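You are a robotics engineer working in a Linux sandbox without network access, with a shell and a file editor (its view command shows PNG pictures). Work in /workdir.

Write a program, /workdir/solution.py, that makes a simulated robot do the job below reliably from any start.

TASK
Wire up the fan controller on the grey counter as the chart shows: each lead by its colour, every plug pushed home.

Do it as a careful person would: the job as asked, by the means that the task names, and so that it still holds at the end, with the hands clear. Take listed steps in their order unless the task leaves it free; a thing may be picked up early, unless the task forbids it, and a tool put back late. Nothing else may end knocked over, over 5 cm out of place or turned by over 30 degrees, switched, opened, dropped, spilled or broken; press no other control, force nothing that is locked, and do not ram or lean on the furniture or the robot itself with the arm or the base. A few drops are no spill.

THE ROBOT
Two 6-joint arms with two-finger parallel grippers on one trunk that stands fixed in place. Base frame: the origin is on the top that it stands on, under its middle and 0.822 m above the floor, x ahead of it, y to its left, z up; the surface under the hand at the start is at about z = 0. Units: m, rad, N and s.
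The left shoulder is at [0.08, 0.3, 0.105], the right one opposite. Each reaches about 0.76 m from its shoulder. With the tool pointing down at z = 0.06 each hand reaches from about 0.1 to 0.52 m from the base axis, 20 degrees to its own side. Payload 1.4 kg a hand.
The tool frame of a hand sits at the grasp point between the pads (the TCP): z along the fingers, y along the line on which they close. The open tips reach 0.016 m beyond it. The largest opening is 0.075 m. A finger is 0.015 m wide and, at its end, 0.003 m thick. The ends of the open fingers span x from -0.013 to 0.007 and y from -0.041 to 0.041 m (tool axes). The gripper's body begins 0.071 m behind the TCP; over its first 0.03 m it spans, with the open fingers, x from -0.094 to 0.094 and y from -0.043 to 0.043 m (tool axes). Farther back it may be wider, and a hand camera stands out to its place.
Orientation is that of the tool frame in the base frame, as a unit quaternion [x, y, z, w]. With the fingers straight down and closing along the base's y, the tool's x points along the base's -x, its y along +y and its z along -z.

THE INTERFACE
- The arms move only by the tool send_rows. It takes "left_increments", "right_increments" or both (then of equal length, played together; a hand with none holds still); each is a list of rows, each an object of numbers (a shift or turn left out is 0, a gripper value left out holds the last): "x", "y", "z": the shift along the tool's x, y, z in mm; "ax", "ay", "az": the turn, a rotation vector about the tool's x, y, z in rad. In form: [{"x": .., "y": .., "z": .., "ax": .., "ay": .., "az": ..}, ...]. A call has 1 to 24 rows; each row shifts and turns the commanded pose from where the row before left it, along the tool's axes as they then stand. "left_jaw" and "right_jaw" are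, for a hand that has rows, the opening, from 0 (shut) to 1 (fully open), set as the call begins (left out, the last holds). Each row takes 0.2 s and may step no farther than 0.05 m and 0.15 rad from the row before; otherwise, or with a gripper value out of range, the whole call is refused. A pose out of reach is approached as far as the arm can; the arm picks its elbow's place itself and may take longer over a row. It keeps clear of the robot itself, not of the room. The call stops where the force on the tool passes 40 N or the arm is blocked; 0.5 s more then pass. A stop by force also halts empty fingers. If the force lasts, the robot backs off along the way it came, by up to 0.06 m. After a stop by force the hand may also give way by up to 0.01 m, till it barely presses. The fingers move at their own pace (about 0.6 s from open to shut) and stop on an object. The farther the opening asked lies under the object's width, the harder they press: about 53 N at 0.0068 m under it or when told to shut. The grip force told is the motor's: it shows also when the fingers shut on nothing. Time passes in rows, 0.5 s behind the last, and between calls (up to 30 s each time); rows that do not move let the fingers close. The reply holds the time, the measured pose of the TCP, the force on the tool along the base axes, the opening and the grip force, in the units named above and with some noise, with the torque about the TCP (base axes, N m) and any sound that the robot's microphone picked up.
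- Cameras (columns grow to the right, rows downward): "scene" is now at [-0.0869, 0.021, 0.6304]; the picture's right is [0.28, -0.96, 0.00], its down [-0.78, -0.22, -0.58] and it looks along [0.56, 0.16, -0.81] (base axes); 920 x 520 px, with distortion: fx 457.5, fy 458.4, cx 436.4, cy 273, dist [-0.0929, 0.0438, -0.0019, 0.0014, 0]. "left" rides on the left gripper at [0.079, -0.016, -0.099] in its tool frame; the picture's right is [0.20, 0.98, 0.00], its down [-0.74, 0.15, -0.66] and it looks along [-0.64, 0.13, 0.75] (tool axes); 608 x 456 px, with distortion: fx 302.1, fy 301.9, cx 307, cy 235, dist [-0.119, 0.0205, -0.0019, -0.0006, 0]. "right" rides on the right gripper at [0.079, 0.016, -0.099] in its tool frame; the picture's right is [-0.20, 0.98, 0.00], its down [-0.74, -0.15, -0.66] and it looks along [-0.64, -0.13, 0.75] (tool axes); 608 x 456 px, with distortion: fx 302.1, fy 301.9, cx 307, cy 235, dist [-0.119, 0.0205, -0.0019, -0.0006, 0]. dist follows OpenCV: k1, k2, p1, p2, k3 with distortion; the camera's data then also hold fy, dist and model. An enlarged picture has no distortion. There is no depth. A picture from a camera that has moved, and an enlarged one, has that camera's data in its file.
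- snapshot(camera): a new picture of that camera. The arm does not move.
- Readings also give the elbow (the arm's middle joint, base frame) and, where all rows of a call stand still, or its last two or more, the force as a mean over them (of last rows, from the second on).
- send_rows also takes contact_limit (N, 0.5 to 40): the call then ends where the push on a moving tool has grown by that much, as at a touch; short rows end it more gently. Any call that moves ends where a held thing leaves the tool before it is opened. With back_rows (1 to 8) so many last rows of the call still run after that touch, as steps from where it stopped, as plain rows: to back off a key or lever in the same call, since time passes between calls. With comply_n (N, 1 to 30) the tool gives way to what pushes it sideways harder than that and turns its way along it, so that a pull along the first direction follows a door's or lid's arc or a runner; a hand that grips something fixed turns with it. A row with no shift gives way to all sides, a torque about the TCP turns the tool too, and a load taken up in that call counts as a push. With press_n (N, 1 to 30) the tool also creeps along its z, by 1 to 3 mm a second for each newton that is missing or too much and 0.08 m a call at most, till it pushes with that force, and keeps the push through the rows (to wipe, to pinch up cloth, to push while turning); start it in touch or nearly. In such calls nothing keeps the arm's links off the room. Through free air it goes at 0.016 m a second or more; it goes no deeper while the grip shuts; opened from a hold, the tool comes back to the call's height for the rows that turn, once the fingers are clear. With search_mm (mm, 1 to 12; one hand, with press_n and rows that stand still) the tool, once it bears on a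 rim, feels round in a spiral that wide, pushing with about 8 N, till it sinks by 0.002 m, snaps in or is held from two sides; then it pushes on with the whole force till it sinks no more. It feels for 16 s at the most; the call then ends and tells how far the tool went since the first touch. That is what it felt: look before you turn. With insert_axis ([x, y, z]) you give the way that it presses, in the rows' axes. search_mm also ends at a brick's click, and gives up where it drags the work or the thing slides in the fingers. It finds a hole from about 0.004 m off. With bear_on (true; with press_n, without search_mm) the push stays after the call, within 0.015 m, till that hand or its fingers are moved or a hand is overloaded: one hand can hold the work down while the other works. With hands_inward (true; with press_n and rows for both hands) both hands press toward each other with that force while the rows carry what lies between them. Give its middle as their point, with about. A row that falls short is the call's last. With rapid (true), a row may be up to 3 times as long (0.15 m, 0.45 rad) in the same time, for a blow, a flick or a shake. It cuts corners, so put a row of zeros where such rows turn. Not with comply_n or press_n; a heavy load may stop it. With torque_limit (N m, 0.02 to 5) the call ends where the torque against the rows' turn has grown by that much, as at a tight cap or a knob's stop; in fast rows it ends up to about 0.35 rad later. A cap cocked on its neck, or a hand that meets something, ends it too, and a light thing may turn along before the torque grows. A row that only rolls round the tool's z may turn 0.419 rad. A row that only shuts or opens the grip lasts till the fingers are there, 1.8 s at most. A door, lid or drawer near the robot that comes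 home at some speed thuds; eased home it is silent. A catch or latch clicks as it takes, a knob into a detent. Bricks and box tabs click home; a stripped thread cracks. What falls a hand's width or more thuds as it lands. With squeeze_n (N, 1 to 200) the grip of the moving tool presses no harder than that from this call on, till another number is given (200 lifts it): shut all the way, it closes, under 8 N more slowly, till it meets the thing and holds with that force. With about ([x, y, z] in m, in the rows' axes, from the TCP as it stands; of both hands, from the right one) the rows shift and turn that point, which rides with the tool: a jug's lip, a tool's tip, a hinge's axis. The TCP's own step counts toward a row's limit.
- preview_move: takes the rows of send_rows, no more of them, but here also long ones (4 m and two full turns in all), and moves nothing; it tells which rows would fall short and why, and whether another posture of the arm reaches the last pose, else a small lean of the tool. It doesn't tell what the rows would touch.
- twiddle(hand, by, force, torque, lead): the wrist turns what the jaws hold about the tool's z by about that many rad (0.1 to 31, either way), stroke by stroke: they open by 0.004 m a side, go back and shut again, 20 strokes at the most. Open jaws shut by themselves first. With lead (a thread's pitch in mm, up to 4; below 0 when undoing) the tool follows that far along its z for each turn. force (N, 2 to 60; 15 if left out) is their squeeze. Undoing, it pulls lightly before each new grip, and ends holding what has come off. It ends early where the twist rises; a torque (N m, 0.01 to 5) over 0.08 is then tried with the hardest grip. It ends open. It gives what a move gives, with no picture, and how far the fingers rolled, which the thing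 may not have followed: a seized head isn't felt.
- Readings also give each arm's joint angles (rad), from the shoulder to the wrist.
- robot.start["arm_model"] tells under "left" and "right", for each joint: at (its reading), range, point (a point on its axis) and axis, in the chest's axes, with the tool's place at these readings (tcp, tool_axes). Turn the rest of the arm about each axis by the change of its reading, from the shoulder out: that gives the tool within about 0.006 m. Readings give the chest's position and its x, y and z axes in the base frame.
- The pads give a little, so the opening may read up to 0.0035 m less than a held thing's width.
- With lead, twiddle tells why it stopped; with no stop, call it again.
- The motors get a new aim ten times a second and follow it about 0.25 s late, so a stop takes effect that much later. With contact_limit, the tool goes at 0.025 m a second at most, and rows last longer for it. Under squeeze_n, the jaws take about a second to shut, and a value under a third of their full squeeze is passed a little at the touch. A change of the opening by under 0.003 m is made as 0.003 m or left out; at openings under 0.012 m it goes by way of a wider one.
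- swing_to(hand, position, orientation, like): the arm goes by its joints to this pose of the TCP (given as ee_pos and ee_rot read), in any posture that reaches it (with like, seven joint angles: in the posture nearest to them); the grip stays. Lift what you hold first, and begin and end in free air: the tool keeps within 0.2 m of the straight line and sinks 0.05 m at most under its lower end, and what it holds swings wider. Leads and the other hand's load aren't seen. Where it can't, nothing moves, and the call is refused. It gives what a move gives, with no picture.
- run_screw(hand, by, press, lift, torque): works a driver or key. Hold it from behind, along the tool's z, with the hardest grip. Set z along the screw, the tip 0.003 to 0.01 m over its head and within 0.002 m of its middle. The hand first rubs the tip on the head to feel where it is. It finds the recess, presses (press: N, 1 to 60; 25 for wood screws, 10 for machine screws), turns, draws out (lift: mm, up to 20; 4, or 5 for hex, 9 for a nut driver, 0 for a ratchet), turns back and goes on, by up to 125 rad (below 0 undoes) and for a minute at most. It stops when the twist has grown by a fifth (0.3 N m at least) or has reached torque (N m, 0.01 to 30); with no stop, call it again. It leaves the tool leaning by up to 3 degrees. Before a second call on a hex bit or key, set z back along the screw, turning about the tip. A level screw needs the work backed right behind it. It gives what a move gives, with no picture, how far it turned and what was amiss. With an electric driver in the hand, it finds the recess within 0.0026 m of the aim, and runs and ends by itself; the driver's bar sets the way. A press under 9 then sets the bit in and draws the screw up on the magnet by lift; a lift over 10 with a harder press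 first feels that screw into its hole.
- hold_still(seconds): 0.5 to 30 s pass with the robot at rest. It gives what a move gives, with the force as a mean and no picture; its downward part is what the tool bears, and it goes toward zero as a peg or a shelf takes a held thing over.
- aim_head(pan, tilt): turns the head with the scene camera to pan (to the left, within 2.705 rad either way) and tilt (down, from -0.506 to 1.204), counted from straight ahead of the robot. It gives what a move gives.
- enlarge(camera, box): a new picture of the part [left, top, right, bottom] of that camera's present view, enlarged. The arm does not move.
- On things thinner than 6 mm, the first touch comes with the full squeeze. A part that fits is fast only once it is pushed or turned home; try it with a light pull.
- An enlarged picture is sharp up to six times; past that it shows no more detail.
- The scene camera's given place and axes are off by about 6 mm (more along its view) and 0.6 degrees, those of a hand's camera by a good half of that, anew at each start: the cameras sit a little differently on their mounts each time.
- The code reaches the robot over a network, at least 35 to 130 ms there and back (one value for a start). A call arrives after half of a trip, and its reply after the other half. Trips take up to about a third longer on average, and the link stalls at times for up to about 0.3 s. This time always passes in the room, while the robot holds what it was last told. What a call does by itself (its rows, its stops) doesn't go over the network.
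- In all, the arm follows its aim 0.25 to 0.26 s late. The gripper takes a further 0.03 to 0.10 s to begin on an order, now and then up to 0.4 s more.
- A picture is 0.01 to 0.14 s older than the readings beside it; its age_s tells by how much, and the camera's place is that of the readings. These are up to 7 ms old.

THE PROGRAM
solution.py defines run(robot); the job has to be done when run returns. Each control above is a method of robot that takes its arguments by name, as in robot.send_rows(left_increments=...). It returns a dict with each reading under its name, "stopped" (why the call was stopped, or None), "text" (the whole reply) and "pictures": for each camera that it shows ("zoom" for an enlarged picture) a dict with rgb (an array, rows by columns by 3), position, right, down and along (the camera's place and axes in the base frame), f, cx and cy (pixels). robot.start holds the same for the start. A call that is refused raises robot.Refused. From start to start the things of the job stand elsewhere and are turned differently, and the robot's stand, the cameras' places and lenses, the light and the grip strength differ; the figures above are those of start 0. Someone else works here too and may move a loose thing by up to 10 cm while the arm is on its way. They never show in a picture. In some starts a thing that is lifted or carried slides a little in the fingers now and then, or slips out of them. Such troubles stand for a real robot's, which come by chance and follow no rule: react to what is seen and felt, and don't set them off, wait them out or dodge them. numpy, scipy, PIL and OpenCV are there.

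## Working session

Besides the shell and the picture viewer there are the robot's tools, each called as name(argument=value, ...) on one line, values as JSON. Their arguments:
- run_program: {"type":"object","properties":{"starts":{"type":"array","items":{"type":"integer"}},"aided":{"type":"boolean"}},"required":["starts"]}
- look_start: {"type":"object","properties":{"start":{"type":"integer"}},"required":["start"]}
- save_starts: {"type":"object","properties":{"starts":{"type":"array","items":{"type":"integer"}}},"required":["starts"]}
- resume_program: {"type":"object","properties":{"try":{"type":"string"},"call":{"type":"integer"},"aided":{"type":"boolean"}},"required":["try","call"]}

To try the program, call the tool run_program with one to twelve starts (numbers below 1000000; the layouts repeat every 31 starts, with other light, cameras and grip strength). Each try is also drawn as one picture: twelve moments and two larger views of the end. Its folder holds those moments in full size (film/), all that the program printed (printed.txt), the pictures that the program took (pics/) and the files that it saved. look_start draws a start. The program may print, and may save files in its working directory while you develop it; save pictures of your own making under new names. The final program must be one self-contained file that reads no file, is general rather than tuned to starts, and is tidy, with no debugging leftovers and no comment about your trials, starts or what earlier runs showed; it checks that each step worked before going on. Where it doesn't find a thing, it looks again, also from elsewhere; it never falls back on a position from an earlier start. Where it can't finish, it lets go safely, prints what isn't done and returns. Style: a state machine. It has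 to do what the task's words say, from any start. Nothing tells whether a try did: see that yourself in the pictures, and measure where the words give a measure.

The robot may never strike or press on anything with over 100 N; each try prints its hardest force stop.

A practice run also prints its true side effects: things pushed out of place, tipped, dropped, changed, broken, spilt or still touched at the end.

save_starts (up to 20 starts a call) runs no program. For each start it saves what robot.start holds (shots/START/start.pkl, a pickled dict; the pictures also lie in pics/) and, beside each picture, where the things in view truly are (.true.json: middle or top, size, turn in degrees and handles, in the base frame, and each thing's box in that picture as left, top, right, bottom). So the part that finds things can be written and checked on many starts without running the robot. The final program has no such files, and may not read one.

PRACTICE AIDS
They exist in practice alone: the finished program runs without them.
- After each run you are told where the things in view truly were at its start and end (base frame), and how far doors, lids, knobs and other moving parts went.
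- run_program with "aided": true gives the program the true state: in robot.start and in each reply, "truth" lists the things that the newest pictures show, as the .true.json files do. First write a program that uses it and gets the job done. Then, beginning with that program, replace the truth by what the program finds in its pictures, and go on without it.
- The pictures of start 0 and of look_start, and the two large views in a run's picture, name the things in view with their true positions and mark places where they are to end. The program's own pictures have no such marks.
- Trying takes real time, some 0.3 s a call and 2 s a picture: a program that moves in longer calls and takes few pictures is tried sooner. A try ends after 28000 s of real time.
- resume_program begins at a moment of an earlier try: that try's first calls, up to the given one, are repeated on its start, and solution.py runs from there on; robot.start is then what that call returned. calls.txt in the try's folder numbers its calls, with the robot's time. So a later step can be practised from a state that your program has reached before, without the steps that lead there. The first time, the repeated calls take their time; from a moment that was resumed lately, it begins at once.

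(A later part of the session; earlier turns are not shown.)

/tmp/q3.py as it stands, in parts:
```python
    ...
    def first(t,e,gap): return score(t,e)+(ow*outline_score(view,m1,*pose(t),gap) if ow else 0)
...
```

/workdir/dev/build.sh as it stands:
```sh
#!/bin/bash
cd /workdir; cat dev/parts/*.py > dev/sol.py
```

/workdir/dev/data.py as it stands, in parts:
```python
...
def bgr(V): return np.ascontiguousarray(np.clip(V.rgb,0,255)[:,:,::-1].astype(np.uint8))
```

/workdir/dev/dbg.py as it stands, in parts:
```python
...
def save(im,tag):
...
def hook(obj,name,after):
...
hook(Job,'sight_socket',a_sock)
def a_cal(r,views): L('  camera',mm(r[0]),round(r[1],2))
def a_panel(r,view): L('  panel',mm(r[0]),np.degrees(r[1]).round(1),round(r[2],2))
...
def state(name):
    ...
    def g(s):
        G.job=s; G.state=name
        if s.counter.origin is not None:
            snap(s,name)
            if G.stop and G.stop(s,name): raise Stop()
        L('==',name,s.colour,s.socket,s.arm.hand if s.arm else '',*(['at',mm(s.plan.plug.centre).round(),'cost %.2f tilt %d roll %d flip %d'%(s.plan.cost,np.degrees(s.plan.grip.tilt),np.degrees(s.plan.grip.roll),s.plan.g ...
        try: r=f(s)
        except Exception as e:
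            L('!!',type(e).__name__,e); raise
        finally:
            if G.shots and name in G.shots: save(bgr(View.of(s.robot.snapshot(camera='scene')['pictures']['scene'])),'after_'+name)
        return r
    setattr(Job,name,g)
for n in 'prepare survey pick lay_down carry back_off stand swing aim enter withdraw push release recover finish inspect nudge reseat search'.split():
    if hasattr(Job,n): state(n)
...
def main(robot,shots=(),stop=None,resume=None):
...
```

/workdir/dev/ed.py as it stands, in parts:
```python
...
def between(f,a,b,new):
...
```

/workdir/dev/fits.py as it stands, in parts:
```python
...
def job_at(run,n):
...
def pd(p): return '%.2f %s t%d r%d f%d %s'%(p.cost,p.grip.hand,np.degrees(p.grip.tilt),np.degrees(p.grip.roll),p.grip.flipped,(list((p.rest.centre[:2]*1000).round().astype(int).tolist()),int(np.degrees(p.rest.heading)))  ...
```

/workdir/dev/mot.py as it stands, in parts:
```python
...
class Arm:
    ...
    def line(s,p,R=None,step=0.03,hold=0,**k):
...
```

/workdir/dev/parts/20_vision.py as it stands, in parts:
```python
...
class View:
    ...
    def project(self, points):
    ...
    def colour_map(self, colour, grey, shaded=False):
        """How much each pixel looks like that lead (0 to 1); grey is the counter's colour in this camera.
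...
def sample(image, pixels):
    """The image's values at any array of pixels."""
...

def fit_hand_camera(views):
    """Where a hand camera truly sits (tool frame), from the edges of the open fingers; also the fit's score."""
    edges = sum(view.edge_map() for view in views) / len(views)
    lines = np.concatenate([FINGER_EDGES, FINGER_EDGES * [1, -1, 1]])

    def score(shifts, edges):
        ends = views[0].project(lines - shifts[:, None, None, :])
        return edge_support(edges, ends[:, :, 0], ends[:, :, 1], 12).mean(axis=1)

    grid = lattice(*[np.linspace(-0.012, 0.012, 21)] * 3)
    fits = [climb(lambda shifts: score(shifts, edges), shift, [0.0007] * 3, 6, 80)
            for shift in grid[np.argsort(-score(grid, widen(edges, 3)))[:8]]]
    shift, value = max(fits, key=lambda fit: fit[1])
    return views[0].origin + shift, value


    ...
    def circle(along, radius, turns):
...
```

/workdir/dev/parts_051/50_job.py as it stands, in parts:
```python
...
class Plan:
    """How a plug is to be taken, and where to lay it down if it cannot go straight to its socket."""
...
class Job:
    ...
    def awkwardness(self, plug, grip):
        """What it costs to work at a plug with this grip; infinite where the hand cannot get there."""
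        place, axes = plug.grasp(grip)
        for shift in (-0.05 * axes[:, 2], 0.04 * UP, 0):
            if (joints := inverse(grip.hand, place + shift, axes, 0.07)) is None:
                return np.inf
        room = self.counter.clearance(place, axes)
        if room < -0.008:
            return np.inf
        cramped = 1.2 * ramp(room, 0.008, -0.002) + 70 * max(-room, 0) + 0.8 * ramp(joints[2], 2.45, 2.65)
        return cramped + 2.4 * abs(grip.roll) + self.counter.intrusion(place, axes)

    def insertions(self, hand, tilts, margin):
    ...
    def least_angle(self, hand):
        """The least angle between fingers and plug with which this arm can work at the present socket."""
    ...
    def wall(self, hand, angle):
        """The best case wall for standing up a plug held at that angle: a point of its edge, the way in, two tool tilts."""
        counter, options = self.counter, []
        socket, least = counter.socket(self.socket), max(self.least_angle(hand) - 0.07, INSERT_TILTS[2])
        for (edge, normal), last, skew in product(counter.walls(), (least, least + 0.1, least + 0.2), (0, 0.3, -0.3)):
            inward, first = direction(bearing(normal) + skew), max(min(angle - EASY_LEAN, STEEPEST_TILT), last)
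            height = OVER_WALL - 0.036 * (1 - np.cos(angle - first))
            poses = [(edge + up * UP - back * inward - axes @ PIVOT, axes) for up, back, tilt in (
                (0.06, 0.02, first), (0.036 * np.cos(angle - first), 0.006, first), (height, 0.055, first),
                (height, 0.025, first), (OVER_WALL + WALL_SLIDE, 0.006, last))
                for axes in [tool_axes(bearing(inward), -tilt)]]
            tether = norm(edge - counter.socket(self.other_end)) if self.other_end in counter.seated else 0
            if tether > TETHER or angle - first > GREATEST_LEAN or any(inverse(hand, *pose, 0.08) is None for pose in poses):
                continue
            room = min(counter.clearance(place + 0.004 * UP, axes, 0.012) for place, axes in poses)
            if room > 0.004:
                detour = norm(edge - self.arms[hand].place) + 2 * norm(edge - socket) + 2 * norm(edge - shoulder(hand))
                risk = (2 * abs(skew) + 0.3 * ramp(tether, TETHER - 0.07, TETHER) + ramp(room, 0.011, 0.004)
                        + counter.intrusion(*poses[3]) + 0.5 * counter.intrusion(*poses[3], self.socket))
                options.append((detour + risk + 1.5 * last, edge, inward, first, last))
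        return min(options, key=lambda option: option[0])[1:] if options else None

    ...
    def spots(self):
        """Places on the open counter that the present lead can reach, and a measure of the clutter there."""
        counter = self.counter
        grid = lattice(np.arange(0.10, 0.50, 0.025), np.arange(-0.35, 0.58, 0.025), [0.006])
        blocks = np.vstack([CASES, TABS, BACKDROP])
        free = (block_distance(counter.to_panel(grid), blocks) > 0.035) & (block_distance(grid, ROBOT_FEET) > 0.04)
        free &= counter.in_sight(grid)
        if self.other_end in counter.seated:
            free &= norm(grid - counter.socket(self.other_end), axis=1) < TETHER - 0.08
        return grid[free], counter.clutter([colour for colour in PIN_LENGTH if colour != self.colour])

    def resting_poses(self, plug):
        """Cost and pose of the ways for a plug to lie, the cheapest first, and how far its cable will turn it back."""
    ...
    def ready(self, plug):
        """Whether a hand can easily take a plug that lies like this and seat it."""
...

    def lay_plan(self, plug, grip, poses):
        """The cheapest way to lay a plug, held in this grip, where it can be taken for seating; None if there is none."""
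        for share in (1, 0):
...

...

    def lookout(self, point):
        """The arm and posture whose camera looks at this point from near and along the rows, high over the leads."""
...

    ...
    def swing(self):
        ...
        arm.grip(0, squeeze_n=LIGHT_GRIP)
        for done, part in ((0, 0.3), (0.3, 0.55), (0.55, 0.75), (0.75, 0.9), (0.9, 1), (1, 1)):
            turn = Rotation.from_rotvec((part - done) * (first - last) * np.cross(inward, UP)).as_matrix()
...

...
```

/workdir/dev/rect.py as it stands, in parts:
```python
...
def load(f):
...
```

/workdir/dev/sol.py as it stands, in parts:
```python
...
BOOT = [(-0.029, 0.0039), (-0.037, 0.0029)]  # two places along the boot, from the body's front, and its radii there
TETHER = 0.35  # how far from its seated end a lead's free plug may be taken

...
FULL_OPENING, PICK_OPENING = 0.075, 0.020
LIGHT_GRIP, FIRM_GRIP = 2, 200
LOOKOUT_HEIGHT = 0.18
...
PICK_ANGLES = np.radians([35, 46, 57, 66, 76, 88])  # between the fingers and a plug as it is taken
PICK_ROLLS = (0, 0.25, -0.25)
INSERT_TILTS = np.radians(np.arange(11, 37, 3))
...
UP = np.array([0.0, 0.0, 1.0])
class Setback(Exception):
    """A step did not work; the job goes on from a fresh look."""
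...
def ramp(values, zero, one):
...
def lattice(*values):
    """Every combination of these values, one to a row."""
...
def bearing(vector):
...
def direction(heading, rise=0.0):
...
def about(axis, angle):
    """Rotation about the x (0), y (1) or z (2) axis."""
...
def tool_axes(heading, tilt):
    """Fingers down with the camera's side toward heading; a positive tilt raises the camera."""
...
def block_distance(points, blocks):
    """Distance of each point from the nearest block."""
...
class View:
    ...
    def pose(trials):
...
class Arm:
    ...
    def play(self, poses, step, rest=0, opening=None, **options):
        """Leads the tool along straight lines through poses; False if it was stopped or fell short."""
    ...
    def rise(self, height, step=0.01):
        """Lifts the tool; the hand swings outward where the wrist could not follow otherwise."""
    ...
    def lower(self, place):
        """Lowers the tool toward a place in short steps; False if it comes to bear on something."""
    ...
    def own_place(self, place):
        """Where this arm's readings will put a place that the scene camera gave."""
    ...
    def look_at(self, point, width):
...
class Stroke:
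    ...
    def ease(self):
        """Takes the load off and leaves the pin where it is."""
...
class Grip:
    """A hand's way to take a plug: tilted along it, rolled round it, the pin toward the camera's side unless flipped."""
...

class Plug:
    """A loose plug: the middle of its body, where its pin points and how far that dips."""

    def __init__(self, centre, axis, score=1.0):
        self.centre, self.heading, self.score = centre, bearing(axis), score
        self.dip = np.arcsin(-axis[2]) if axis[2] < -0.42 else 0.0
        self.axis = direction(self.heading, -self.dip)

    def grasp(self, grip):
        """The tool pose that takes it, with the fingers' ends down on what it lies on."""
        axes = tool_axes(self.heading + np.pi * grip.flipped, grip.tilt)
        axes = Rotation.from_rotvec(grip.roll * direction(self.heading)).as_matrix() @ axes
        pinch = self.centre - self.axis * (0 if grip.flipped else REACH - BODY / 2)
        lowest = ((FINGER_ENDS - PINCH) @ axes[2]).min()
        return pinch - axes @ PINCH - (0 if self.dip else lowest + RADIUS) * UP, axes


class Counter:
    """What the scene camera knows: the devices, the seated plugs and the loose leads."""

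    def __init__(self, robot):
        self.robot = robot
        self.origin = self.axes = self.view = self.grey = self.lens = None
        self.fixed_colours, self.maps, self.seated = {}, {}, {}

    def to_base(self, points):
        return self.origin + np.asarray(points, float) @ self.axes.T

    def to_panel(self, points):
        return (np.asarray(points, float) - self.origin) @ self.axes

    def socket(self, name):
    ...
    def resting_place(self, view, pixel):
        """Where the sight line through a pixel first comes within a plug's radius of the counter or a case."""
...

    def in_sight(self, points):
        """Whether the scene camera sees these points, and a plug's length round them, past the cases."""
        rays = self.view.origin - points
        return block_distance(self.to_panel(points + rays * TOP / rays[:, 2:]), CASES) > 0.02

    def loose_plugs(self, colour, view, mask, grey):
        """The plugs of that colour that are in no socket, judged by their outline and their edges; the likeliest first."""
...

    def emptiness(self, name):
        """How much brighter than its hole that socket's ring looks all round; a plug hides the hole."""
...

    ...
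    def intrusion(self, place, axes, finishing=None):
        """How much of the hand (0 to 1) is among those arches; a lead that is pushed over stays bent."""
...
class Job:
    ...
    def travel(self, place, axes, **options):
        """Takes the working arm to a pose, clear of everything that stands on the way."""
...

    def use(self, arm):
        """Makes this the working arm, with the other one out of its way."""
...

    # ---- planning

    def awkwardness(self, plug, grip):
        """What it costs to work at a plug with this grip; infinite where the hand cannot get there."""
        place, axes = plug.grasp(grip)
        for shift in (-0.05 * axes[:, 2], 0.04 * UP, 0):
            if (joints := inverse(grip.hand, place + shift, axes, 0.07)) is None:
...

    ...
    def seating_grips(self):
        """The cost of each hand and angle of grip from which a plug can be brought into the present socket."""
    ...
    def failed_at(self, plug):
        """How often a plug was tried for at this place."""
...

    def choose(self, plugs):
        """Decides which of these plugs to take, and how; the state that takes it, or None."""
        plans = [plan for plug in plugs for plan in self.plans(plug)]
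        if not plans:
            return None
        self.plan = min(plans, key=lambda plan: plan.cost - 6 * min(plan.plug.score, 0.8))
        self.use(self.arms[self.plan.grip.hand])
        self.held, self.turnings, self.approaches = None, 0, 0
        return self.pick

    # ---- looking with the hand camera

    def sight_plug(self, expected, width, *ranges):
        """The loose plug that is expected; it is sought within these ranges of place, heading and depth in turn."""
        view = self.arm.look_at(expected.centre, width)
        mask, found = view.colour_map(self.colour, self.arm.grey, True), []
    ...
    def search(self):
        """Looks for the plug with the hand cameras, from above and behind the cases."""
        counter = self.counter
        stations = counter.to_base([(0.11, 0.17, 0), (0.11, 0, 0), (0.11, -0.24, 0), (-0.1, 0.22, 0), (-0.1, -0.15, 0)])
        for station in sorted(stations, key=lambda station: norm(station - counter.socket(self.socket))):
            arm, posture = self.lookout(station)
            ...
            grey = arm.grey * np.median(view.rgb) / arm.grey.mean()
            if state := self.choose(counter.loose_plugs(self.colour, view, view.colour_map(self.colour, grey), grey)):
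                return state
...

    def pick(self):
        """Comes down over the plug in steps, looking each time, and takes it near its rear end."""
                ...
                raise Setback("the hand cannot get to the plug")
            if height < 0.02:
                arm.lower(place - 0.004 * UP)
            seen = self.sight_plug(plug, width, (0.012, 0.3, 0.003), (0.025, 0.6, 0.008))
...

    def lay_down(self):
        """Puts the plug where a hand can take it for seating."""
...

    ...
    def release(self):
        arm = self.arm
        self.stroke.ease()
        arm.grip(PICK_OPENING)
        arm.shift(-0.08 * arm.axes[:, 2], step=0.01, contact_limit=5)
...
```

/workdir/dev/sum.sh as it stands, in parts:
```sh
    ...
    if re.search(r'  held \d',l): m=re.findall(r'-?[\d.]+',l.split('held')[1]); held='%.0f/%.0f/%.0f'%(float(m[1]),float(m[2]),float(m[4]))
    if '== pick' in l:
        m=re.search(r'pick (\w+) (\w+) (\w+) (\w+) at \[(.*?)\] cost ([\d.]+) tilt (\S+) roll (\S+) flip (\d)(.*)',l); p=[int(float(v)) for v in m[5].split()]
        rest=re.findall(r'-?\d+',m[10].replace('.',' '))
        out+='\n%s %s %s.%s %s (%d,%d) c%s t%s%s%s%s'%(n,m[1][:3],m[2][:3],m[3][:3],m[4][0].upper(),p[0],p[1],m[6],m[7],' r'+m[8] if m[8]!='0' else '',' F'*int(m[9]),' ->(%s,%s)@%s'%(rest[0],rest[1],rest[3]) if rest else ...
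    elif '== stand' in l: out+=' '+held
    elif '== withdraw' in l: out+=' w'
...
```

```bash
cd /workdir && cat > /tmp/q10.py <<'E'
import sys,pickle,glob,re; sys.path.insert(0,'/workdir/dev')
import sol,numpy as np
out=[]
for run in sys.argv[1:]:
    R=glob.glob('/workdir/runs/%s*'%run)[0]
    mv={}
    for l in open(R+'/log.txt'):
        m=re.search(r'^ *(\d+) .* \. send_ .* p \[(.*?)\] F \[(.*?)\]',l)
        if m: mv[int(m[1])]=(np.array(m[2].split(),float),np.array(m[3].split(),float),l)
    ds=[pickle.load(open(f,'rb')) for f in sorted(glob.glob(R+'/st/[0-9]*.pkl'),key=lambda f:int(f.split('/')[-1][:-4]))]
    for d,e in zip(ds,ds[1:]):
        if d['state']=='swing':
            j=d['job']; top,inw,first,last=j['fixture']; h=e['job']['held']; lost=h.pose[3]==j['held'].pose[3]
            ks=[k for k in sorted(mv) if d['calls']<k<=e['calls']]
            i=[k for k in ks if "'squeeze_n': 2," in mv[k][2]][0]
            ks=[k for k in ks if k>=i]
            P=np.array([mv[k][0]@inw for k in ks]); F=np.array([mv[k][1]@inw for k in ks])
            out.append('%s:%4d %3d %2d>%s d %s F %s  %d/%d>%d/%d'%(run[-1],d['calls'],np.degrees(j['held'].angle),round(np.degrees(last)),'LOST' if lost else '%+3d'%round(np.degrees(h.angle-last)),' '.join('%5.1f'%v for v in np.diff(P)[:8]),' '.join('%4.1f'%v for v in F[4:7]),*(j['held'].pose[:2]*1000).round(),*(h.pose[:2]*1000).round()))
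print('\n'.join(out))
E
python /tmp/q10.py 051_start0 051_start3 051_start5
```

```text
0:  47  92 17>+13 d   5.7   6.0   3.0   4.3   1.3   1.5  -0.3  -4.9 F  1.0  0.5 -1.5  20/0>22/-8
0: 155  91 33> +2 d   3.6   9.9   5.0   4.0   0.9   0.5   0.1  -6.0 F -1.6 -0.7 -1.7  21/2>21/-2
0: 226  57 17> +0 d   3.0   6.0   4.6   0.2   0.5   1.3   0.1  -7.5 F -1.7 -1.8 -2.3  20/-6>23/-6
0: 296  62 19> +8 d   4.2   3.4   3.5   3.4   2.0   2.4   0.2  -3.0 F -3.6 -3.9 -3.2  21/-1>21/-4
0: 440 101 17>LOST d   1.0  16.1   3.7   2.4   2.8  16.7   0.3 -13.7 F -1.0 -2.4  0.9  21/0>21/0
0: 520  74 17> +3 d   3.8   9.6   3.0   3.4   0.3   0.5  -0.0  -5.5 F -1.0 -2.3 -2.1  19/-5>22/-5
0: 695 102 17> +9 d  -0.3  10.9  13.1   1.6   3.2   0.4   0.1  -3.1 F -2.4 -2.9 -2.0  21/0>21/-5
0: 726  62 17> +8 d   2.8  10.4   1.7   2.0   1.0   3.1   0.2  -2.8 F -1.5 -3.5 -4.8  18/-6>21/-7
0: 757  59 17> +3 d   7.2   5.9   2.4   1.3   3.1   0.1  -0.1  -4.7 F -2.0 -2.8 -3.2  18/-9>22/-9
0: 838  92 17> -1 d   2.0  13.3   3.2   1.9   6.2  -0.3  -0.1  -5.3 F -2.3 -0.1  0.0  20/-1>22/-5
0: 916  79 17>+11 d   7.0   5.3   2.4   1.0   1.6   1.1   0.3  -5.9 F -1.0 -1.5 -0.8  20/-2>24/-8
0: 995  58 17> +3 d   6.0   6.6   2.4   2.1   0.3   0.6  -0.3  -7.7 F -1.1 -0.1 -1.1  20/-6>23/-7
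0:1098  55 17> +3 d   5.5   4.5   4.2   3.0   0.1   1.1   0.2  -4.6 F -2.9 -2.1 -2.8  22/-7>26/-8
0:1192  57 19>+11 d   2.8   4.3   6.3   2.2   0.9   0.2  -0.0  -6.1 F -1.7 -1.6  0.0  20/-4>24/-8
0:1264  65 22> +5 d   2.3   4.9   6.8   0.6   0.4   0.6   0.2  -7.3 F -1.6 -1.6 -0.3  19/-3>22/-6
3:  47  80 17> +6 d   1.7  11.7   2.0   1.5   2.7   2.6   0.1  -4.0 F -0.6 -0.2  0.1  19/-2>22/-8
3: 125  90 33> +0 d   1.9  11.6   4.7   3.5   1.4   0.4  -0.1  -3.8 F -0.6 -3.1 -2.7  20/-1>21/-4
3: 200  58 17> -1 d   4.8   6.0   4.6   4.0  -0.3   1.6   0.0  -8.2 F -1.3 -0.8 -1.8  21/-6>24/-7
3: 272  68 22> +7 d   2.9   6.3   4.2   2.3   2.6   1.6   0.8  -3.5 F -4.5 -2.7 -4.0  20/-2>22/-5
3: 367  93 17> +9 d  -0.3  15.0   2.3   1.6   3.1   2.4   0.3  -3.3 F -2.0 -3.7 -5.0  23/-3>25/-4
3: 674 105 17>+10 d  -0.3  15.9   6.9   1.8   2.4   2.5   0.4  -2.9 F -1.4 -2.6 -3.2  21/0>21/-5
3: 747  69 17>+19 d  -1.1   8.1   2.3   2.7   0.5   0.3   0.3  -2.9 F -0.8 -1.1 -3.5  21/-1>22/0
3: 828  82 17> +1 d   8.1   5.0   4.3   3.4   1.2   0.3   0.4  -8.1 F -2.0 -0.5 -0.7  19/-3>25/-9
3: 997  66 17> +7 d   0.9  11.2   2.1   6.0   2.8   0.4  -0.1  -3.0 F -4.4 -3.2 -2.4  16/-11>23/-12
3:1055  89 17>+16 d   2.9   6.9  15.6  -0.6   0.3   0.1   0.2  -4.8 F -0.6 -0.6  0.2  21/-2>25/-8
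3:1173  56 25> +6 d   4.4   5.7   1.8   2.5   3.6  -0.2  -0.4  -7.9 F -1.8 -0.3 -1.1  21/-4>24/-8
3:1260  62 25> +1 d   2.2   3.6   6.9   1.4   1.4   0.5  -0.2  -5.6 F -0.6 -1.6 -1.6  21/-6>23/-5
3:1430  72 17> +2 d   5.9   8.1   1.1   3.3   1.5   0.5   0.4  -7.1 F -1.6 -0.9 -0.4  21/-6>24/-5
5:  79  91 17> +9 d   1.2  17.1  -0.5   1.2   3.6   1.7   0.1  -3.6 F -0.2 -1.4 -3.5  20/1>22/-7
5: 435  67 17> -2 d   6.9   5.8   2.6   0.3   2.1   0.6  -0.1  -8.7 F -0.6 -1.0 -1.6  17/-8>25/-11
5: 506  78 19> +0 d   0.9   7.2   7.4   2.6   0.9   0.1  -0.2  -3.5 F -1.0 -1.1 -1.1  19/-4>23/-6
5: 564  65 19> -3 d   4.1   4.3   4.1   7.2   1.3   0.5   0.1  -2.4 F -4.1 -1.9 -1.5  19/2>18/-2
5: 641  61 19> -1 d   3.3   3.1   3.1   7.0   0.5   0.3  -0.5  -4.4 F -1.4 -1.0 -0.3  20/-7>23/-6
5: 700  72 19>LOST d   1.2   7.5   3.7   6.6   1.2  10.8  -0.4 -12.0 F -1.7  0.1  1.5  18/-4>18/-4
5: 879  86 19> -1 d   0.6   7.6   4.8   3.2   4.3   0.5   0.2  -4.4 F -0.2 -0.8 -1.1  19/-3>23/-7
```

```bash
cd /workdir && cat > /tmp/e1.py <<'E'
import sys; sys.path.insert(0,'dev'); from ed import *
sub(J,"self.least_angle(hand) - 0.07","self.least_angle(hand) - 0.04")
sub(J,"(0.75, 0.9), (0.9, 1), (1, 1)):","(0.75, 0.9), (0.9, 1)):")
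sub(H,"TETHER = 0.35","CABLE_RADIUS = 0.002\nTETHER = 0.35")
sub(V,"def fit_hand_camera(views):",'''def find_cable(view, mask, middle, reach):
    """Straight pieces of cable round a point, taken to lie on the counter, as (centre, axis); the clearest first."""
    steps = np.arange(-reach, reach, 0.0015)
    points = lattice(middle[0] + steps, middle[1] + steps, [CABLE_RADIUS])
    points = points[sample(mask, view.project(points)) > 0.6]
    if not len(points):
        return []
    axes = direction(np.radians(np.arange(0, 180, 12)))
    lines = points[:, None, None] + np.linspace(-0.011, 0.011, 7)[:, None] * axes[:, None]
    core, left, right = (sample(mask, view.project(lines + aside * np.cross(UP, axes)[:, None])).mean(axis=2)
                         for aside in (0, 0.0045, -0.0045))
    scores, pieces = core - (left + right) / 2, []
    for index in np.argsort(-scores.max(axis=1)):
        if scores[index].max() > 0.65 and all(norm(points[index] - centre) > 0.012 for centre, _ in pieces):
            pieces.append((points[index], axes[scores[index].argmax()]))
    return pieces


def fit_hand_camera(views):''')
between(W,"class Plug:","class Counter:",'''class Plug:
    """A loose plug: the middle of its body, where its pin points and how far that dips."""
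    radius, pinch = RADIUS, REACH - BODY / 2

    def __init__(self, centre, axis, score=1.0):
        self.centre, self.heading, self.score = centre, bearing(axis), score
        self.dip = np.arcsin(-axis[2]) if axis[2] < -0.42 else 0.0
        self.axis = direction(self.heading, -self.dip)

    def grasp(self, grip):
        """The tool pose that takes it, with the fingers' ends down on what it lies on."""
        axes = tool_axes(self.heading + np.pi * grip.flipped, grip.tilt)
        axes = Rotation.from_rotvec(grip.roll * direction(self.heading)).as_matrix() @ axes
        pinch = self.centre - self.axis * (0 if grip.flipped else self.pinch)
        lowest = ((FINGER_ENDS - PINCH) @ axes[2]).min()
        return pinch - axes @ PINCH - (0 if self.dip else lowest + self.radius) * UP, axes


class Cable(Plug):
    """A straight piece of a lead's cable, by which a plug that the fingers cannot get round is drawn into the open."""
    radius, pinch = CABLE_RADIUS, 0

    def carried(self, plug, rest):
        """Where it goes as that plug goes to rest."""
        turn = about(2, rest.heading - plug.heading)
        centre = rest.centre + turn @ (self.centre - plug.centre)
        return Cable(np.array([*centre[:2], self.radius]), turn @ self.axis)


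''')
sub(W,'''    def in_sight(self, points):
        """Whether the scene camera sees these points, and a plug's length round them, past the cases."""
        rays = self.view.origin - points
        return block_distance(self.to_panel(points + rays * TOP / rays[:, 2:]), CASES) > 0.02
''','''    def sight_margin(self, camera, points):
        """How far the lines from a camera to these points on the counter pass from the upper edges of the cases."""
        rays = camera - points
        return block_distance(self.to_panel(points + rays * (TOP - 0.002 - points[..., 2:]) / rays[..., 2:]), CASES)
''')
sub(J,"free &= counter.in_sight(grid)","free &= counter.sight_margin(counter.view.origin, grid) > 0.02")
sub(W,"    def emptiness(self, name):",'''    def cable(self, colour):
        """The pieces of that lead's cable that lie on the open counter."""
        pieces = find_cable(self.view, self.colour_map(colour), self.to_base([-0.05, 0, 0]), 0.5)
        return [Cable(centre, axis) for centre, axis in pieces
                if (place := self.resting_place(self.view, self.view.project(centre))) is not None and place[2] < 0.008]

    def emptiness(self, name):''')
sub(J,'''        return cramped + 2.4 * abs(grip.roll) + self.counter.intrusion(place, axes)
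''','''        hidden = plug.centre[2] < 0.03 and self.counter.sight_margin(place + axes @ self.arms[grip.hand].lens.origin,
                                                                     plug.centre + 0.008 * plug.axis) < 0
        return cramped + hidden + 2.4 * abs(grip.roll) + self.counter.intrusion(place, axes)
''')
between(J,"    def lay_plan(","    def lookout(",'''    def lay_plan(self, plug, grip, poses, cable=None):
        """The cheapest way to lay a plug, taken itself or by its cable, where it can be taken for seating; else None."""
        for share in (1, 0):
            for cost, rest, spring in poses:
                turns = np.linspace(min(share * spring, 0) - 0.3, max(share * spring, 0) + 0.3, 4)
                goal = cable.carried(plug, rest) if cable else rest
                if self.awkwardness(goal, replace(grip, roll=0)) < 0.05 and all(
                        self.ready(Plug(rest.centre, direction(rest.heading + turn))) for turn in turns):
                    return Plan(1.1 - 0.3 * share + cost, cable or plug, grip, goal)
        return None

    def effort(self, part, grip):
        """The cost of taking a plug or a piece of cable with this grip; what has failed at its place costs more."""
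        return self.awkwardness(part, grip) + sum(
            0.15 + 0.25 * (grip.hand == other.hand and grip.flipped == other.flipped) + 0.3 * (grip == other)
            for centre, other in self.failures if norm(centre - part.centre) < 0.015)

    def plans(self, plug):
        """Ways to get this plug into a hand that can seat it."""
        found = [Plan(cost + self.effort(plug, grip := Grip(hand, tilt, roll)), plug, grip)
                 for (hand, angle), cost in self.seating.items() for roll in PICK_ROLLS
                 if abs(tilt := np.pi / 2 - plug.dip - angle) < 0.6]
        if all(plan.cost > 0.9 for plan in found):
            poses = self.resting_poses(plug)
            for hand, flipped in product(SIDE, (False, True)):
                effort, grip = min(((self.effort(plug, grip := Grip(hand, tilt, roll, flipped)), grip)
                                    for tilt in LAY_TILTS for roll in PICK_ROLLS), key=lambda option: option[0])
                if effort < np.inf and (plan := self.lay_plan(plug, grip, poses)):
                    found.append(replace(plan, cost=plan.cost + effort))
        if all(plan.cost > 1.7 for plan in found):
            found += self.tug_plans(plug)
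        return [plan for plan in found if plan.cost < np.inf]

    def tug_plans(self, plug=None):
        """Ways to draw a plug into the open by its cable; an unseen one is taken to be far from the seated end."""
        counter, options = self.counter, []
        clutter = counter.clutter([colour for colour in PIN_LENGTH if colour != self.colour])
        for cable in counter.cable(self.colour):
            away = norm(cable.centre - plug.centre) if plug else 0.4 - norm(cable.centre - counter.socket(self.other_end))
            if not plug or 0.028 < away < 0.15:
                cost = 5 * away + 0.5 * ramp(clutter(cable.centre[None])[0], 0.02, 0.008)
                options += [(cost + self.effort(cable, grip := Grip(hand, tilt, 0, flipped)), cable, grip)
                            for hand, tilt, flipped in product(SIDE, LAY_TILTS[:3], (False, True))]
        for effort, cable, grip in sorted(options, key=lambda option: option[0])[:4]:
            poses = [pose for pose in self.resting_poses(plug or cable) if norm(pose[1].centre - (plug or cable).centre) > 0.07]
            if effort < np.inf and (plan := self.lay_plan(plug or cable, grip, poses, cable)):
                return [replace(plan, cost=plan.cost + effort + 0.5, score=plug.score if plug else 0)]
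        return []

''')
E
grep -n "score" dev/parts/50_job.py
```

```text
8:    def __init__(self, colour, pose, score):
9:        self.pose, self.score, self.angle = pose, score, pose[3]
218:        self.plan = min(plans, key=lambda plan: plan.cost - 6 * min(plan.plug.score, 0.8))
231:            if found[-1].score > 0.82:
233:        return max(found, key=lambda plug: plug.score)
243:        if fit[1] < (self.held.score - 0.12 if self.held else 0.8):
259:        ring, up, score = fit_ring(arm.in_base(view, self.axes), self.ring, self.ring_radius, doubt,
261:        if seen := score > (0.5 if doubt is RING_SOUGHT else 0.3):
368:        if plug.score > 0.63 and planned.score < 1 and (awkward or plug.axis @ planned.axis < 0.95):
373:            if plug.score < 0.63:
383:            plug = seen if seen.score > 0.6 or height > 0.02 else plug
```

```bash
cd /workdir && sed -i 's/, score=plug.score if plug else 0)\]/)]/' /tmp/e1.py && cat >> /tmp/e1.py <<'E'
between(J,"    def choose(self, plugs):","    # ---- looking with",'''    def choose(self, plugs):
        """Decides which of these plugs to take, and how; the state that takes it, or None."""
        return self.adopt([replace(plan, cost=plan.cost - 6 * min(plug.score, 0.8))
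                           for plug in plugs for plan in self.plans(plug)])

    def adopt(self, plans):
        """Gets ready for the cheapest of these plans; the state that begins it, or None."""
        if not plans:
            return None
        self.plan = min(plans, key=lambda plan: plan.cost)
        self.use(self.arms[self.plan.grip.hand])
        self.held, self.turnings, self.approaches = None, 0, 0
        return self.tug if isinstance(self.plan.plug, Cable) else self.pick

''')
sub(J,'''        for station in sorted(''','''        doubtful = []
        for station in sorted(''')
between(J,"            if state := self.choose(counter.loose_plugs(","    def pick(self):",'''            plugs = [plug for plug in counter.loose_plugs(self.colour, view, view.colour_map(self.colour, grey), grey)
                     if self.failed_at(plug) < 3]
            if state := self.choose([plug for plug in plugs if plug.score > 0.8]):
                return state
            doubtful += plugs
        self.attempts[self.colour] += 1
        if state := self.choose([plug for plug in doubtful if plug.score > 0.72 and not self.failed_at(plug)
                                 and self.attempts[self.colour] % 3 == 0]) or self.adopt(self.tug_plans()) or self.choose(doubtful):
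            return state
        raise Setback("no plug is seen where a hand can take it")

''')
sub(J,'''        if state := self.choose([plug for plug in doubtful if plug.score > 0.72 and not self.failed_at(plug)
                                 and self.attempts[self.colour] % 3 == 0]) or self.adopt(self.tug_plans()) or self.choose(doubtful):''','''        if state := self.adopt(self.tug_plans()) or self.choose(doubtful):''')
sub(J,'''"""Looks for the plug with the hand cameras, from above and behind the cases."""''','''"""Looks for the plug with the hand cameras, from above and behind the cases; else it is drawn out by its cable."""''')
between(J,"            place, axes = plug.grasp(grip)\n            above","            if height < 0.02:\n                arm.lower",'''            place = self.hover(plug, grip, height)
''')
sub(J,"    # ---- planning\n",'''    def hover(self, part, grip, height):
        """Takes the open hand to that height over a plug or cable that it has seen; returns where it will take it."""
        arm, (place, axes) = self.arm, part.grasp(grip)
        above, axes = arm.told[0] + (place - arm.place) * [1, 1, 0], axes @ arm.axes.T @ arm.told[1]
        if not arm.play([(above, axes), (above + (place[2] + height - arm.place[2]) * UP, axes)], 0.012,
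                        rest=1, opening=PICK_OPENING):
            raise Setback("the hand cannot get to the lead")
        return place

    # ---- planning
''')
sub(J,"    def lay_down(self):",'''    def tug(self):
        """Takes the lead by its cable."""
        arm, planned, grip = self.arm, self.plan.plug, self.plan.grip
        self.failures.append((planned.centre, grip))
        cable = Cable(arm.own_place(planned.centre), planned.axis)
        place, axes = cable.grasp(grip)
        self.travel(place - 0.05 * axes[:, 2], axes, opening=PICK_OPENING)
        for height, reach in ((0.022, 0.03), (0.012, 0.012)):
            view = arm.look_at(cable.centre, 300)
            mask = view.colour_map(self.colour, arm.grey * np.median(view.rgb) / arm.grey.mean())
            if pieces := [(centre, axis) for centre, axis in find_cable(view, mask, cable.centre, reach)
                          if abs(axis @ cable.axis) > 0.8]:
                centre, axis = min(pieces, key=lambda piece: norm(piece[0] - cable.centre))
                cable = Cable(centre + (cable.centre - centre) @ axis * axis, axis * np.sign(axis @ cable.axis))
            place = self.hover(cable, grip, height)
        arm.lower(place - 0.004 * UP)
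        arm.grip(0, squeeze_n=CABLE_GRIP)
        if arm.opening < 0.0008:
            raise Setback("the fingers missed the cable")
        arm.rise(0.04)
        return self.lay_down

    def lay_down(self):''')
sub(H,"LIGHT_GRIP, FIRM_GRIP = 2, 200","LIGHT_GRIP, CABLE_GRIP, FIRM_GRIP = 2, 20, 200")
sub(H,"PICK_ROLLS = (0, 0.25, -0.25)","PICK_ROLLS, LAY_TILTS = (0, 0.25, -0.25), np.radians([0, 15, -15, 30, -30])")
sub(J,"        self.stroke.ease()\n","        self.failures.clear()\n        self.stroke.ease()\n")
sub(D,"inspect nudge","tug inspect nudge")
sub(D,"if name=='pick' else","if name in('pick','tug') else")
sub(D,"'cost %.2f tilt %d roll %d flip %d'%(s.plan.cost,","'cost %.2f tilt %d roll %d flip %d'%(s.plan.cost+4.8,")
sub(D,"def a_cal(","""def a_cable(r,view,mask,middle,reach):
    if G.state!='tug': return
    im=bgr(view)
    for c,a in r: ln(im,*view.project([c-0.005*a,c+0.005*a]))
    cv2.circle(im,tuple(view.project(middle).astype(int)),5,(0,255,0),1); L('  cable',[mm(c-middle).round().tolist()[:2] for c,a in r[:4]]); save(im,'find')
hook(sol,'find_cable',a_cable)
def a_cal(""")
sub('dev/sum.sh',"if '== pick' in l:","if '== pick' in l or '== tug' in l:")
sub('dev/sum.sh',"r'pick (\\w+)","r'(?:pick|tug) (\\w+)")
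sub('dev/sum.sh',"cost ([\\d.]+)","cost ([-\\d.]+)")
sub('dev/sum.sh',"if rest else '')\n","if rest else '')+' TUG'*('== tug' in l)\n")
E
python /tmp/e1.py && sh dev/build.sh && ls runs/051_start5*/st | sort -n | sed -n 1,24p | tr '\n' ' '; cat /tmp/q8.py
```

```text
view1014.pkl view1043.pkl view1060.pkl view1080.pkl view1100.pkl view124.pkl view143.pkl view16.pkl view169.pkl view189.pkl view20.pkl view207.pkl view228.pkl view246.pkl view289.pkl view315.pkl view336.pkl view364.pkl view385.pkl view408.pkl view481.pkl view53.pkl view536.pkl view597.pkl import sys; sys.path.insert(0,'/workdir/dev')
from fits import *
import time
for n in map(int,sys.argv[2:]):
    j=job_at(sys.argv[1],n); j.failures=[]; p=j.plan.plug; t=time.time(); j.seating=j.seating_grips()
    print(n,j.socket,(p.centre*1000).round(),int(np.degrees(p.heading)),int(np.degrees(p.dip)),{(h[0],int(np.degrees(a))):round(float(c),2) for (h,a),c in j.seating.items()})
    print('   ',[pd(q) for q in sorted(j.plans(p),key=lambda q:q.cost)[:5]],round(time.time()-t,1))
```

```bash
cd /workdir && ls runs/051_start5*/st | grep -v view | sort -n | sed -n 1,24p | tr '\n' ' '; cat > /tmp/q11.py <<'E'
import sys; sys.path.insert(0,'/workdir/dev')
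from fits import *
import time
j=job_at(sys.argv[1],int(sys.argv[2])); j.failures=[]; c=j.counter; j.seating=j.seating_grips()
t=time.time(); ps=c.loose_plugs(j.colour,c.view,c.colour_map(j.colour),c.grey); print(j.colour,[(p.centre*1000,p.score) for p in ps],time.time()-t)
im=bgr(c.view)
for col in PIN_LENGTH:
  t=time.time(); cs=c.cable(col); print(col,len(cs),round(time.time()-t,2))
  for q in cs:
    u=c.view.project([q.centre-0.005*q.axis,q.centre+0.005*q.axis]).astype(int); cv2.line(im,tuple(u[0]),tuple(u[1]),(255,0,255),1)
for p in ps+[None]:
    t=time.time(); pl=j.plans(p) if p else j.tug_plans()
    for q in pl:
        print(type(q.plug).__name__,q.plug.centre*1000,pd(q),round(time.time()-t,1))
        if q.rest: cv2.arrowedLine(im,*[tuple(c.view.project(x.centre).astype(int)) for x in (q.plug,q.rest)],(255,255,0),1,tipLength=0.05)
cv2.imwrite('view/m0.png',im); print(im.shape)
E
python /tmp/q11.py 051_start5 124
```

```text
16.pkl 20.pkl 34.pkl 47.pkl 53.pkl 67.pkl 79.pkl 94.pkl 98.pkl 102.pkl 110.pkl 115.pkl 119.pkl 124.pkl 132.pkl 135.pkl 137.pkl 143.pkl 151.pkl 162.pkl 164.pkl 169.pkl 177.pkl 182.pkl red [(array([288.92, 124.83,  10.78]), np.float64(0.7491824506214653)), (array([283.3 , 169.83,   7.1 ]), np.float64(0.6277717234477667))] 2.0764694213867188
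yellow 25 0.16
green 27 0.14
white 32 0.17
blue 25 0.12
red 19 0.08
orange 23 0.35
Cable [269.98 102.26   2.  ] 1.63 right t14 r0 f0 ([171, 48], -45) 0.3
Plug [283.3  169.83   7.1 ] 2.47 left t0 r0 f0 ([150, 100], 150) 0.7
Plug [283.3  169.83   7.1 ] 2.81 left t0 r0 f1 ([175, 100], 180) 0.7
Plug [283.3  169.83   7.1 ] 2.64 right t-29 r0 f1 ([150, 100], 150) 0.7
Cable [233.98 211.76   2.  ] 1.98 left t0 r0 f1 ([161, -139], 164) 0.7
Cable [233.98 211.76   2.  ] 2.36 left t0 r0 f1 ([225, 125], -14) 0.2
(1023, 1743, 3)
```

View /workdir/view/m0.png

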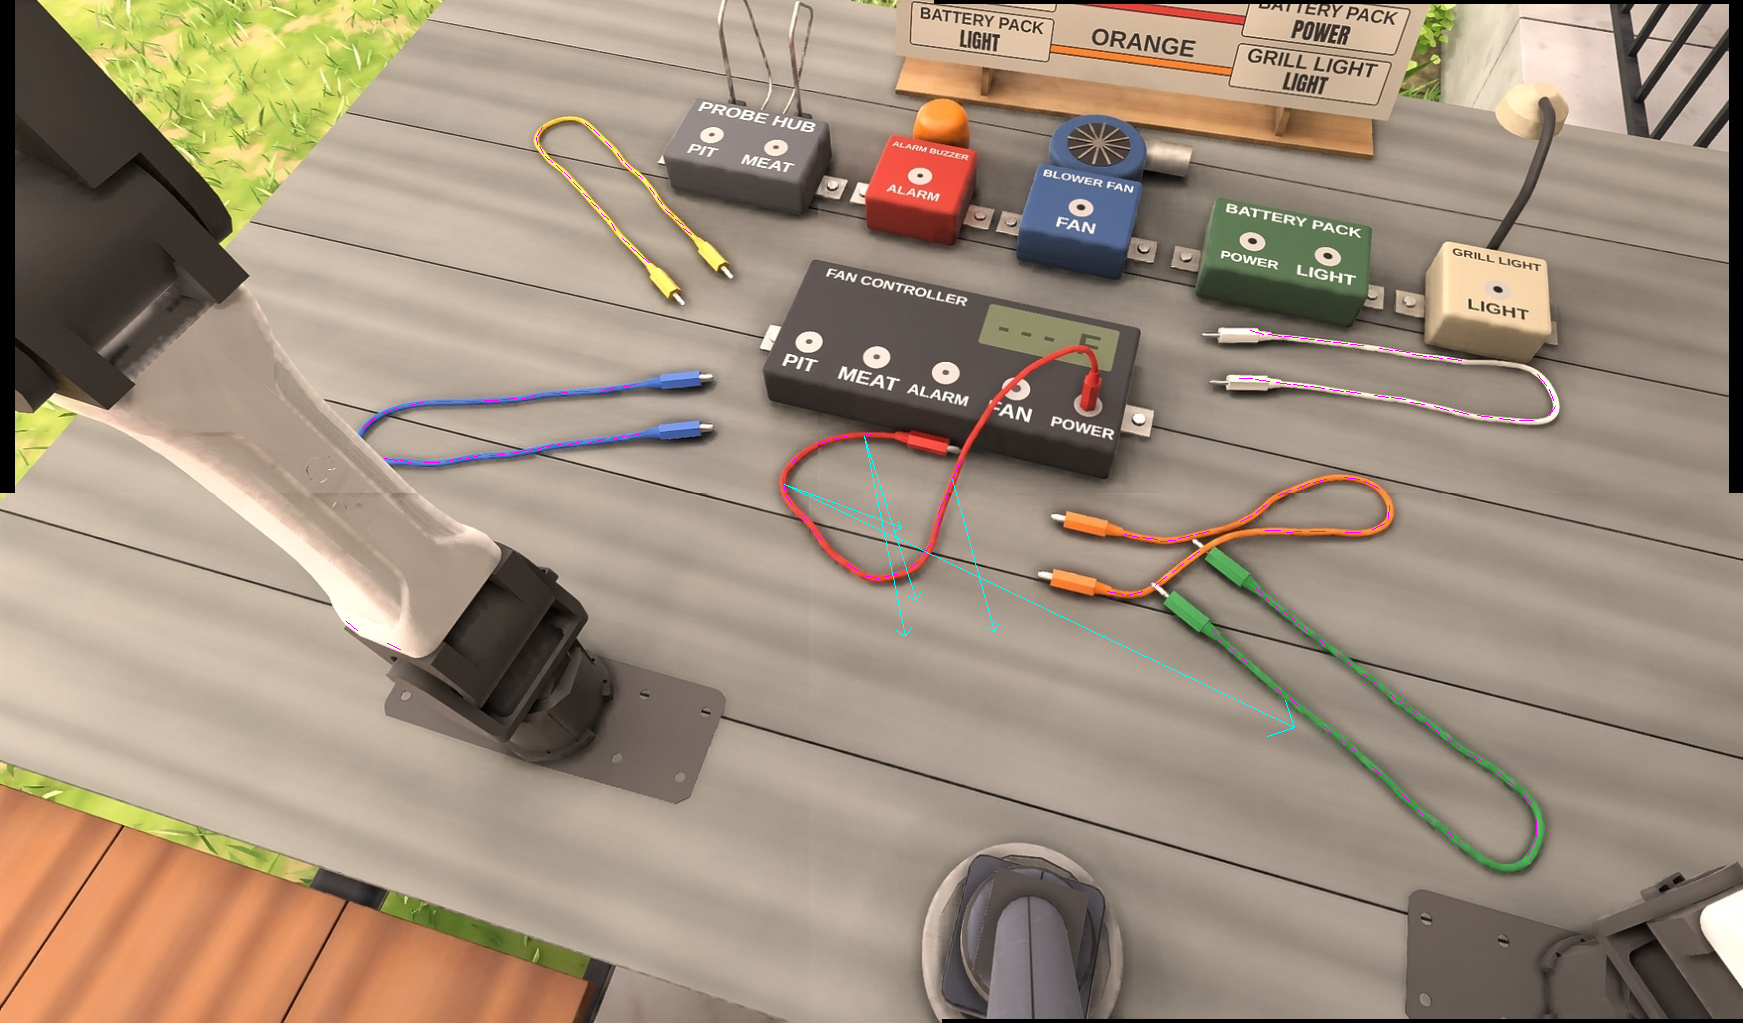

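```bash
cd /workdir && cat > /tmp/e2.py <<'E'
import sys; sys.path.insert(0,'dev'); from ed import *
between(J,"            away = norm(cable.centre - plug.centre) if plug","                options += [(cost + self.effort(cable",'''            behind = (plug.centre - cable.centre) @ plug.axis if plug else 1
            away = (norm(cable.centre - plug.centre + 0.03 * plug.axis) if plug
                    else max(0.3 - norm(cable.centre - counter.socket(self.other_end)), 0) / 2)
            if behind > 0.026 and away < 0.13:
                cost = 7 * away + 0.5 * ramp(clutter(cable.centre[None])[0], 0.02, 0.008)
''')
E
python /tmp/e2.py && sh dev/build.sh && python /tmp/q11.py 051_start5 124 | tail -8; grep -n "== survey" runs/051_start5*/log.txt | head -4
```

```text
orange 23 0.36
Cable [233.98 211.76   2.  ] 1.98 left t0 r0 f1 ([170, 173], 8) 0.2
Plug [283.3  169.83   7.1 ] 2.47 left t0 r0 f0 ([150, 100], 150) 0.6
Plug [283.3  169.83   7.1 ] 2.81 left t0 r0 f1 ([175, 100], 180) 0.6
Plug [283.3  169.83   7.1 ] 2.64 right t-29 r0 f1 ([150, 100], 150) 0.6
Cable [269.98 102.26   2.  ] 1.94 right t14 r0 f0 ([213, 3], 125) 0.6
Cable [233.98 211.76   2.  ] 1.73 left t0 r0 f1 ([225, 125], -14) 0.2
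(1023, 1743, 3)
11:  16   16    9 == survey None None 
42:  47   55   34 == survey red controller POWER left
127: 119  156  116 == survey red controller POWER right
145: 137  194  138 == survey red battery POWER left
```

```bash
cd /workdir && cat dev/swingpics.py | head -20; cat > solution.py <<'E'
import sys; sys.path.insert(0,'/workdir/dev')
import dbg,sol
def run(robot): dbg.main(robot,shots=('release','lay_down'),resume=('051_start5',119),stop=lambda j,n:sum(j.attempts.values())>=36 and n=='survey')
E
ls runs | tail -4
```

```text
import sys,os; sys.path.insert(0,'/workdir/dev')
import dbg,sol,numpy as np
def after(r,arm,*a,**k):
    if dbg.G.state=='swing':
        j=dbg.G.job; dbg.L('  pivot',dbg.mm(arm.where(j.held.pivot)),'told',dbg.mm(arm.told[0]+arm.told[1]@j.held.pivot),'tilt %.1f'%np.degrees(np.arcsin(-arm.axes[2,0])),arm.force)
        dbg.save(dbg.bgr(arm.look(sol.PINCH+[0,0,0.005],150)),'sh')
dbg.hook(sol.Arm,'play',after)
R=eval(open('/workdir/dev/resume.txt').read())
def run(robot): dbg.main(robot,shots=(),resume=R,stop=lambda j,n:n in('stand','survey','recover'))
050_start1
051_start0
051_start3
051_start5
```

resume_program(try="051_start5", call=119)

```text
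start 5: the program ran to its end; ended at 2188 s after 1426 calls; force stops 1, the hardest at 44 N; side effects: none; picture: runs/052_start5/film.png
truly, at the start (base frame, m): yellow lead middle [0.479, 0.461, 0.002]; yellow plug middle [0.384, 0.367, 0.006], turned 144.0 degrees; yellow plug middle [0.42, 0.341, 0.006], turned -36.0 degrees; green lead middle [0.178, -0.184, 0.002]; green plug middle [0.222, -0.058, 0.006], turned 150.0 degrees; green plug middle [0.261, -0.079, 0.006], turned -31.0 degrees; white lead middle [0.453, -0.2, 0.002]; white plug middle [0.412, -0.076, 0.006], turned -166.0 degrees; white plug middle [0.454, -0.065, 0.006], turned 15.0 degrees; blue lead middle [0.233, 0.431, 0.002]; blue plug middle [0.262, 0.303, 0.006], turned -158.0 degrees; blue plug middle [0.302, 0.32, 0.006], turned -158.0 degrees; red lead middle [0.193, 0.287, 0.002]; red plug middle [0.211, 0.157, 0.006], turned -163.0 degrees; red plug middle [0.253, 0.17, 0.006], turned 162.0 degrees; orange lead middle [0.294, -0.098, 0.004]
truly, at the end (base frame, m): yellow lead middle [0.479, 0.461, 0.002]; yellow plug middle [0.384, 0.367, 0.006], turned 144.0 degrees; yellow plug middle [0.42, 0.341, 0.006], turned -36.0 degrees; green lead middle [0.337, 0.219, 0.051]; green plug middle [0.337, 0.18, 0.052], turned -48.0 degrees; green plug middle [0.404, 0.263, 0.013], turned -101.0 degrees; white lead middle [0.457, 0.171, 0.087]; white plug middle [0.52, 0.2, 0.052], turned -37.0 degrees; white plug middle [0.337, 0.13, 0.052], turned -60.0 degrees; blue lead middle [0.475, 0.087, 0.06]; blue plug middle [0.519, 0.07, 0.054], turned 128.0 degrees; blue plug middle [0.337, 0.08, 0.054], turned 172.0 degrees; red lead middle [0.475, 0.038, 0.084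]; red plug middle [0.337, 0.03, 0.054], turned -153.0 degrees; red plug middle [0.519, -0.062, 0.054], turned -130.0 degrees; orange lead middle [0.295, -0.097, 0.003]
blue lead, blower FAN: the fingers do not get down round the plug
The plug in controller FAN has come out.
blue lead, controller FAN: the plug is not where it was
blue lead, controller FAN: the plug is not where it was
blue lead, controller FAN: the plug is not where it was
blue lead, controller FAN: the plug is not where it was
blue lead, controller FAN: the fingers missed the cable
blue lead, controller FAN: the plug is not where it was
blue lead, controller FAN: the plug is not where it was
blue lead, controller FAN: the hand cannot get to the lead
blue lead, controller FAN: the hand cannot get to the lead
white lead, buzzer ALARM: the plug sits badly in the fingers
white lead, buzzer ALARM: the plug sits badly in the fingers
white lead, buzzer ALARM: the plug cannot be stood up in the fingers
green lead, hub MEAT: the plug has left the fingers
dev stop
calls 1545 time 2188.2
```

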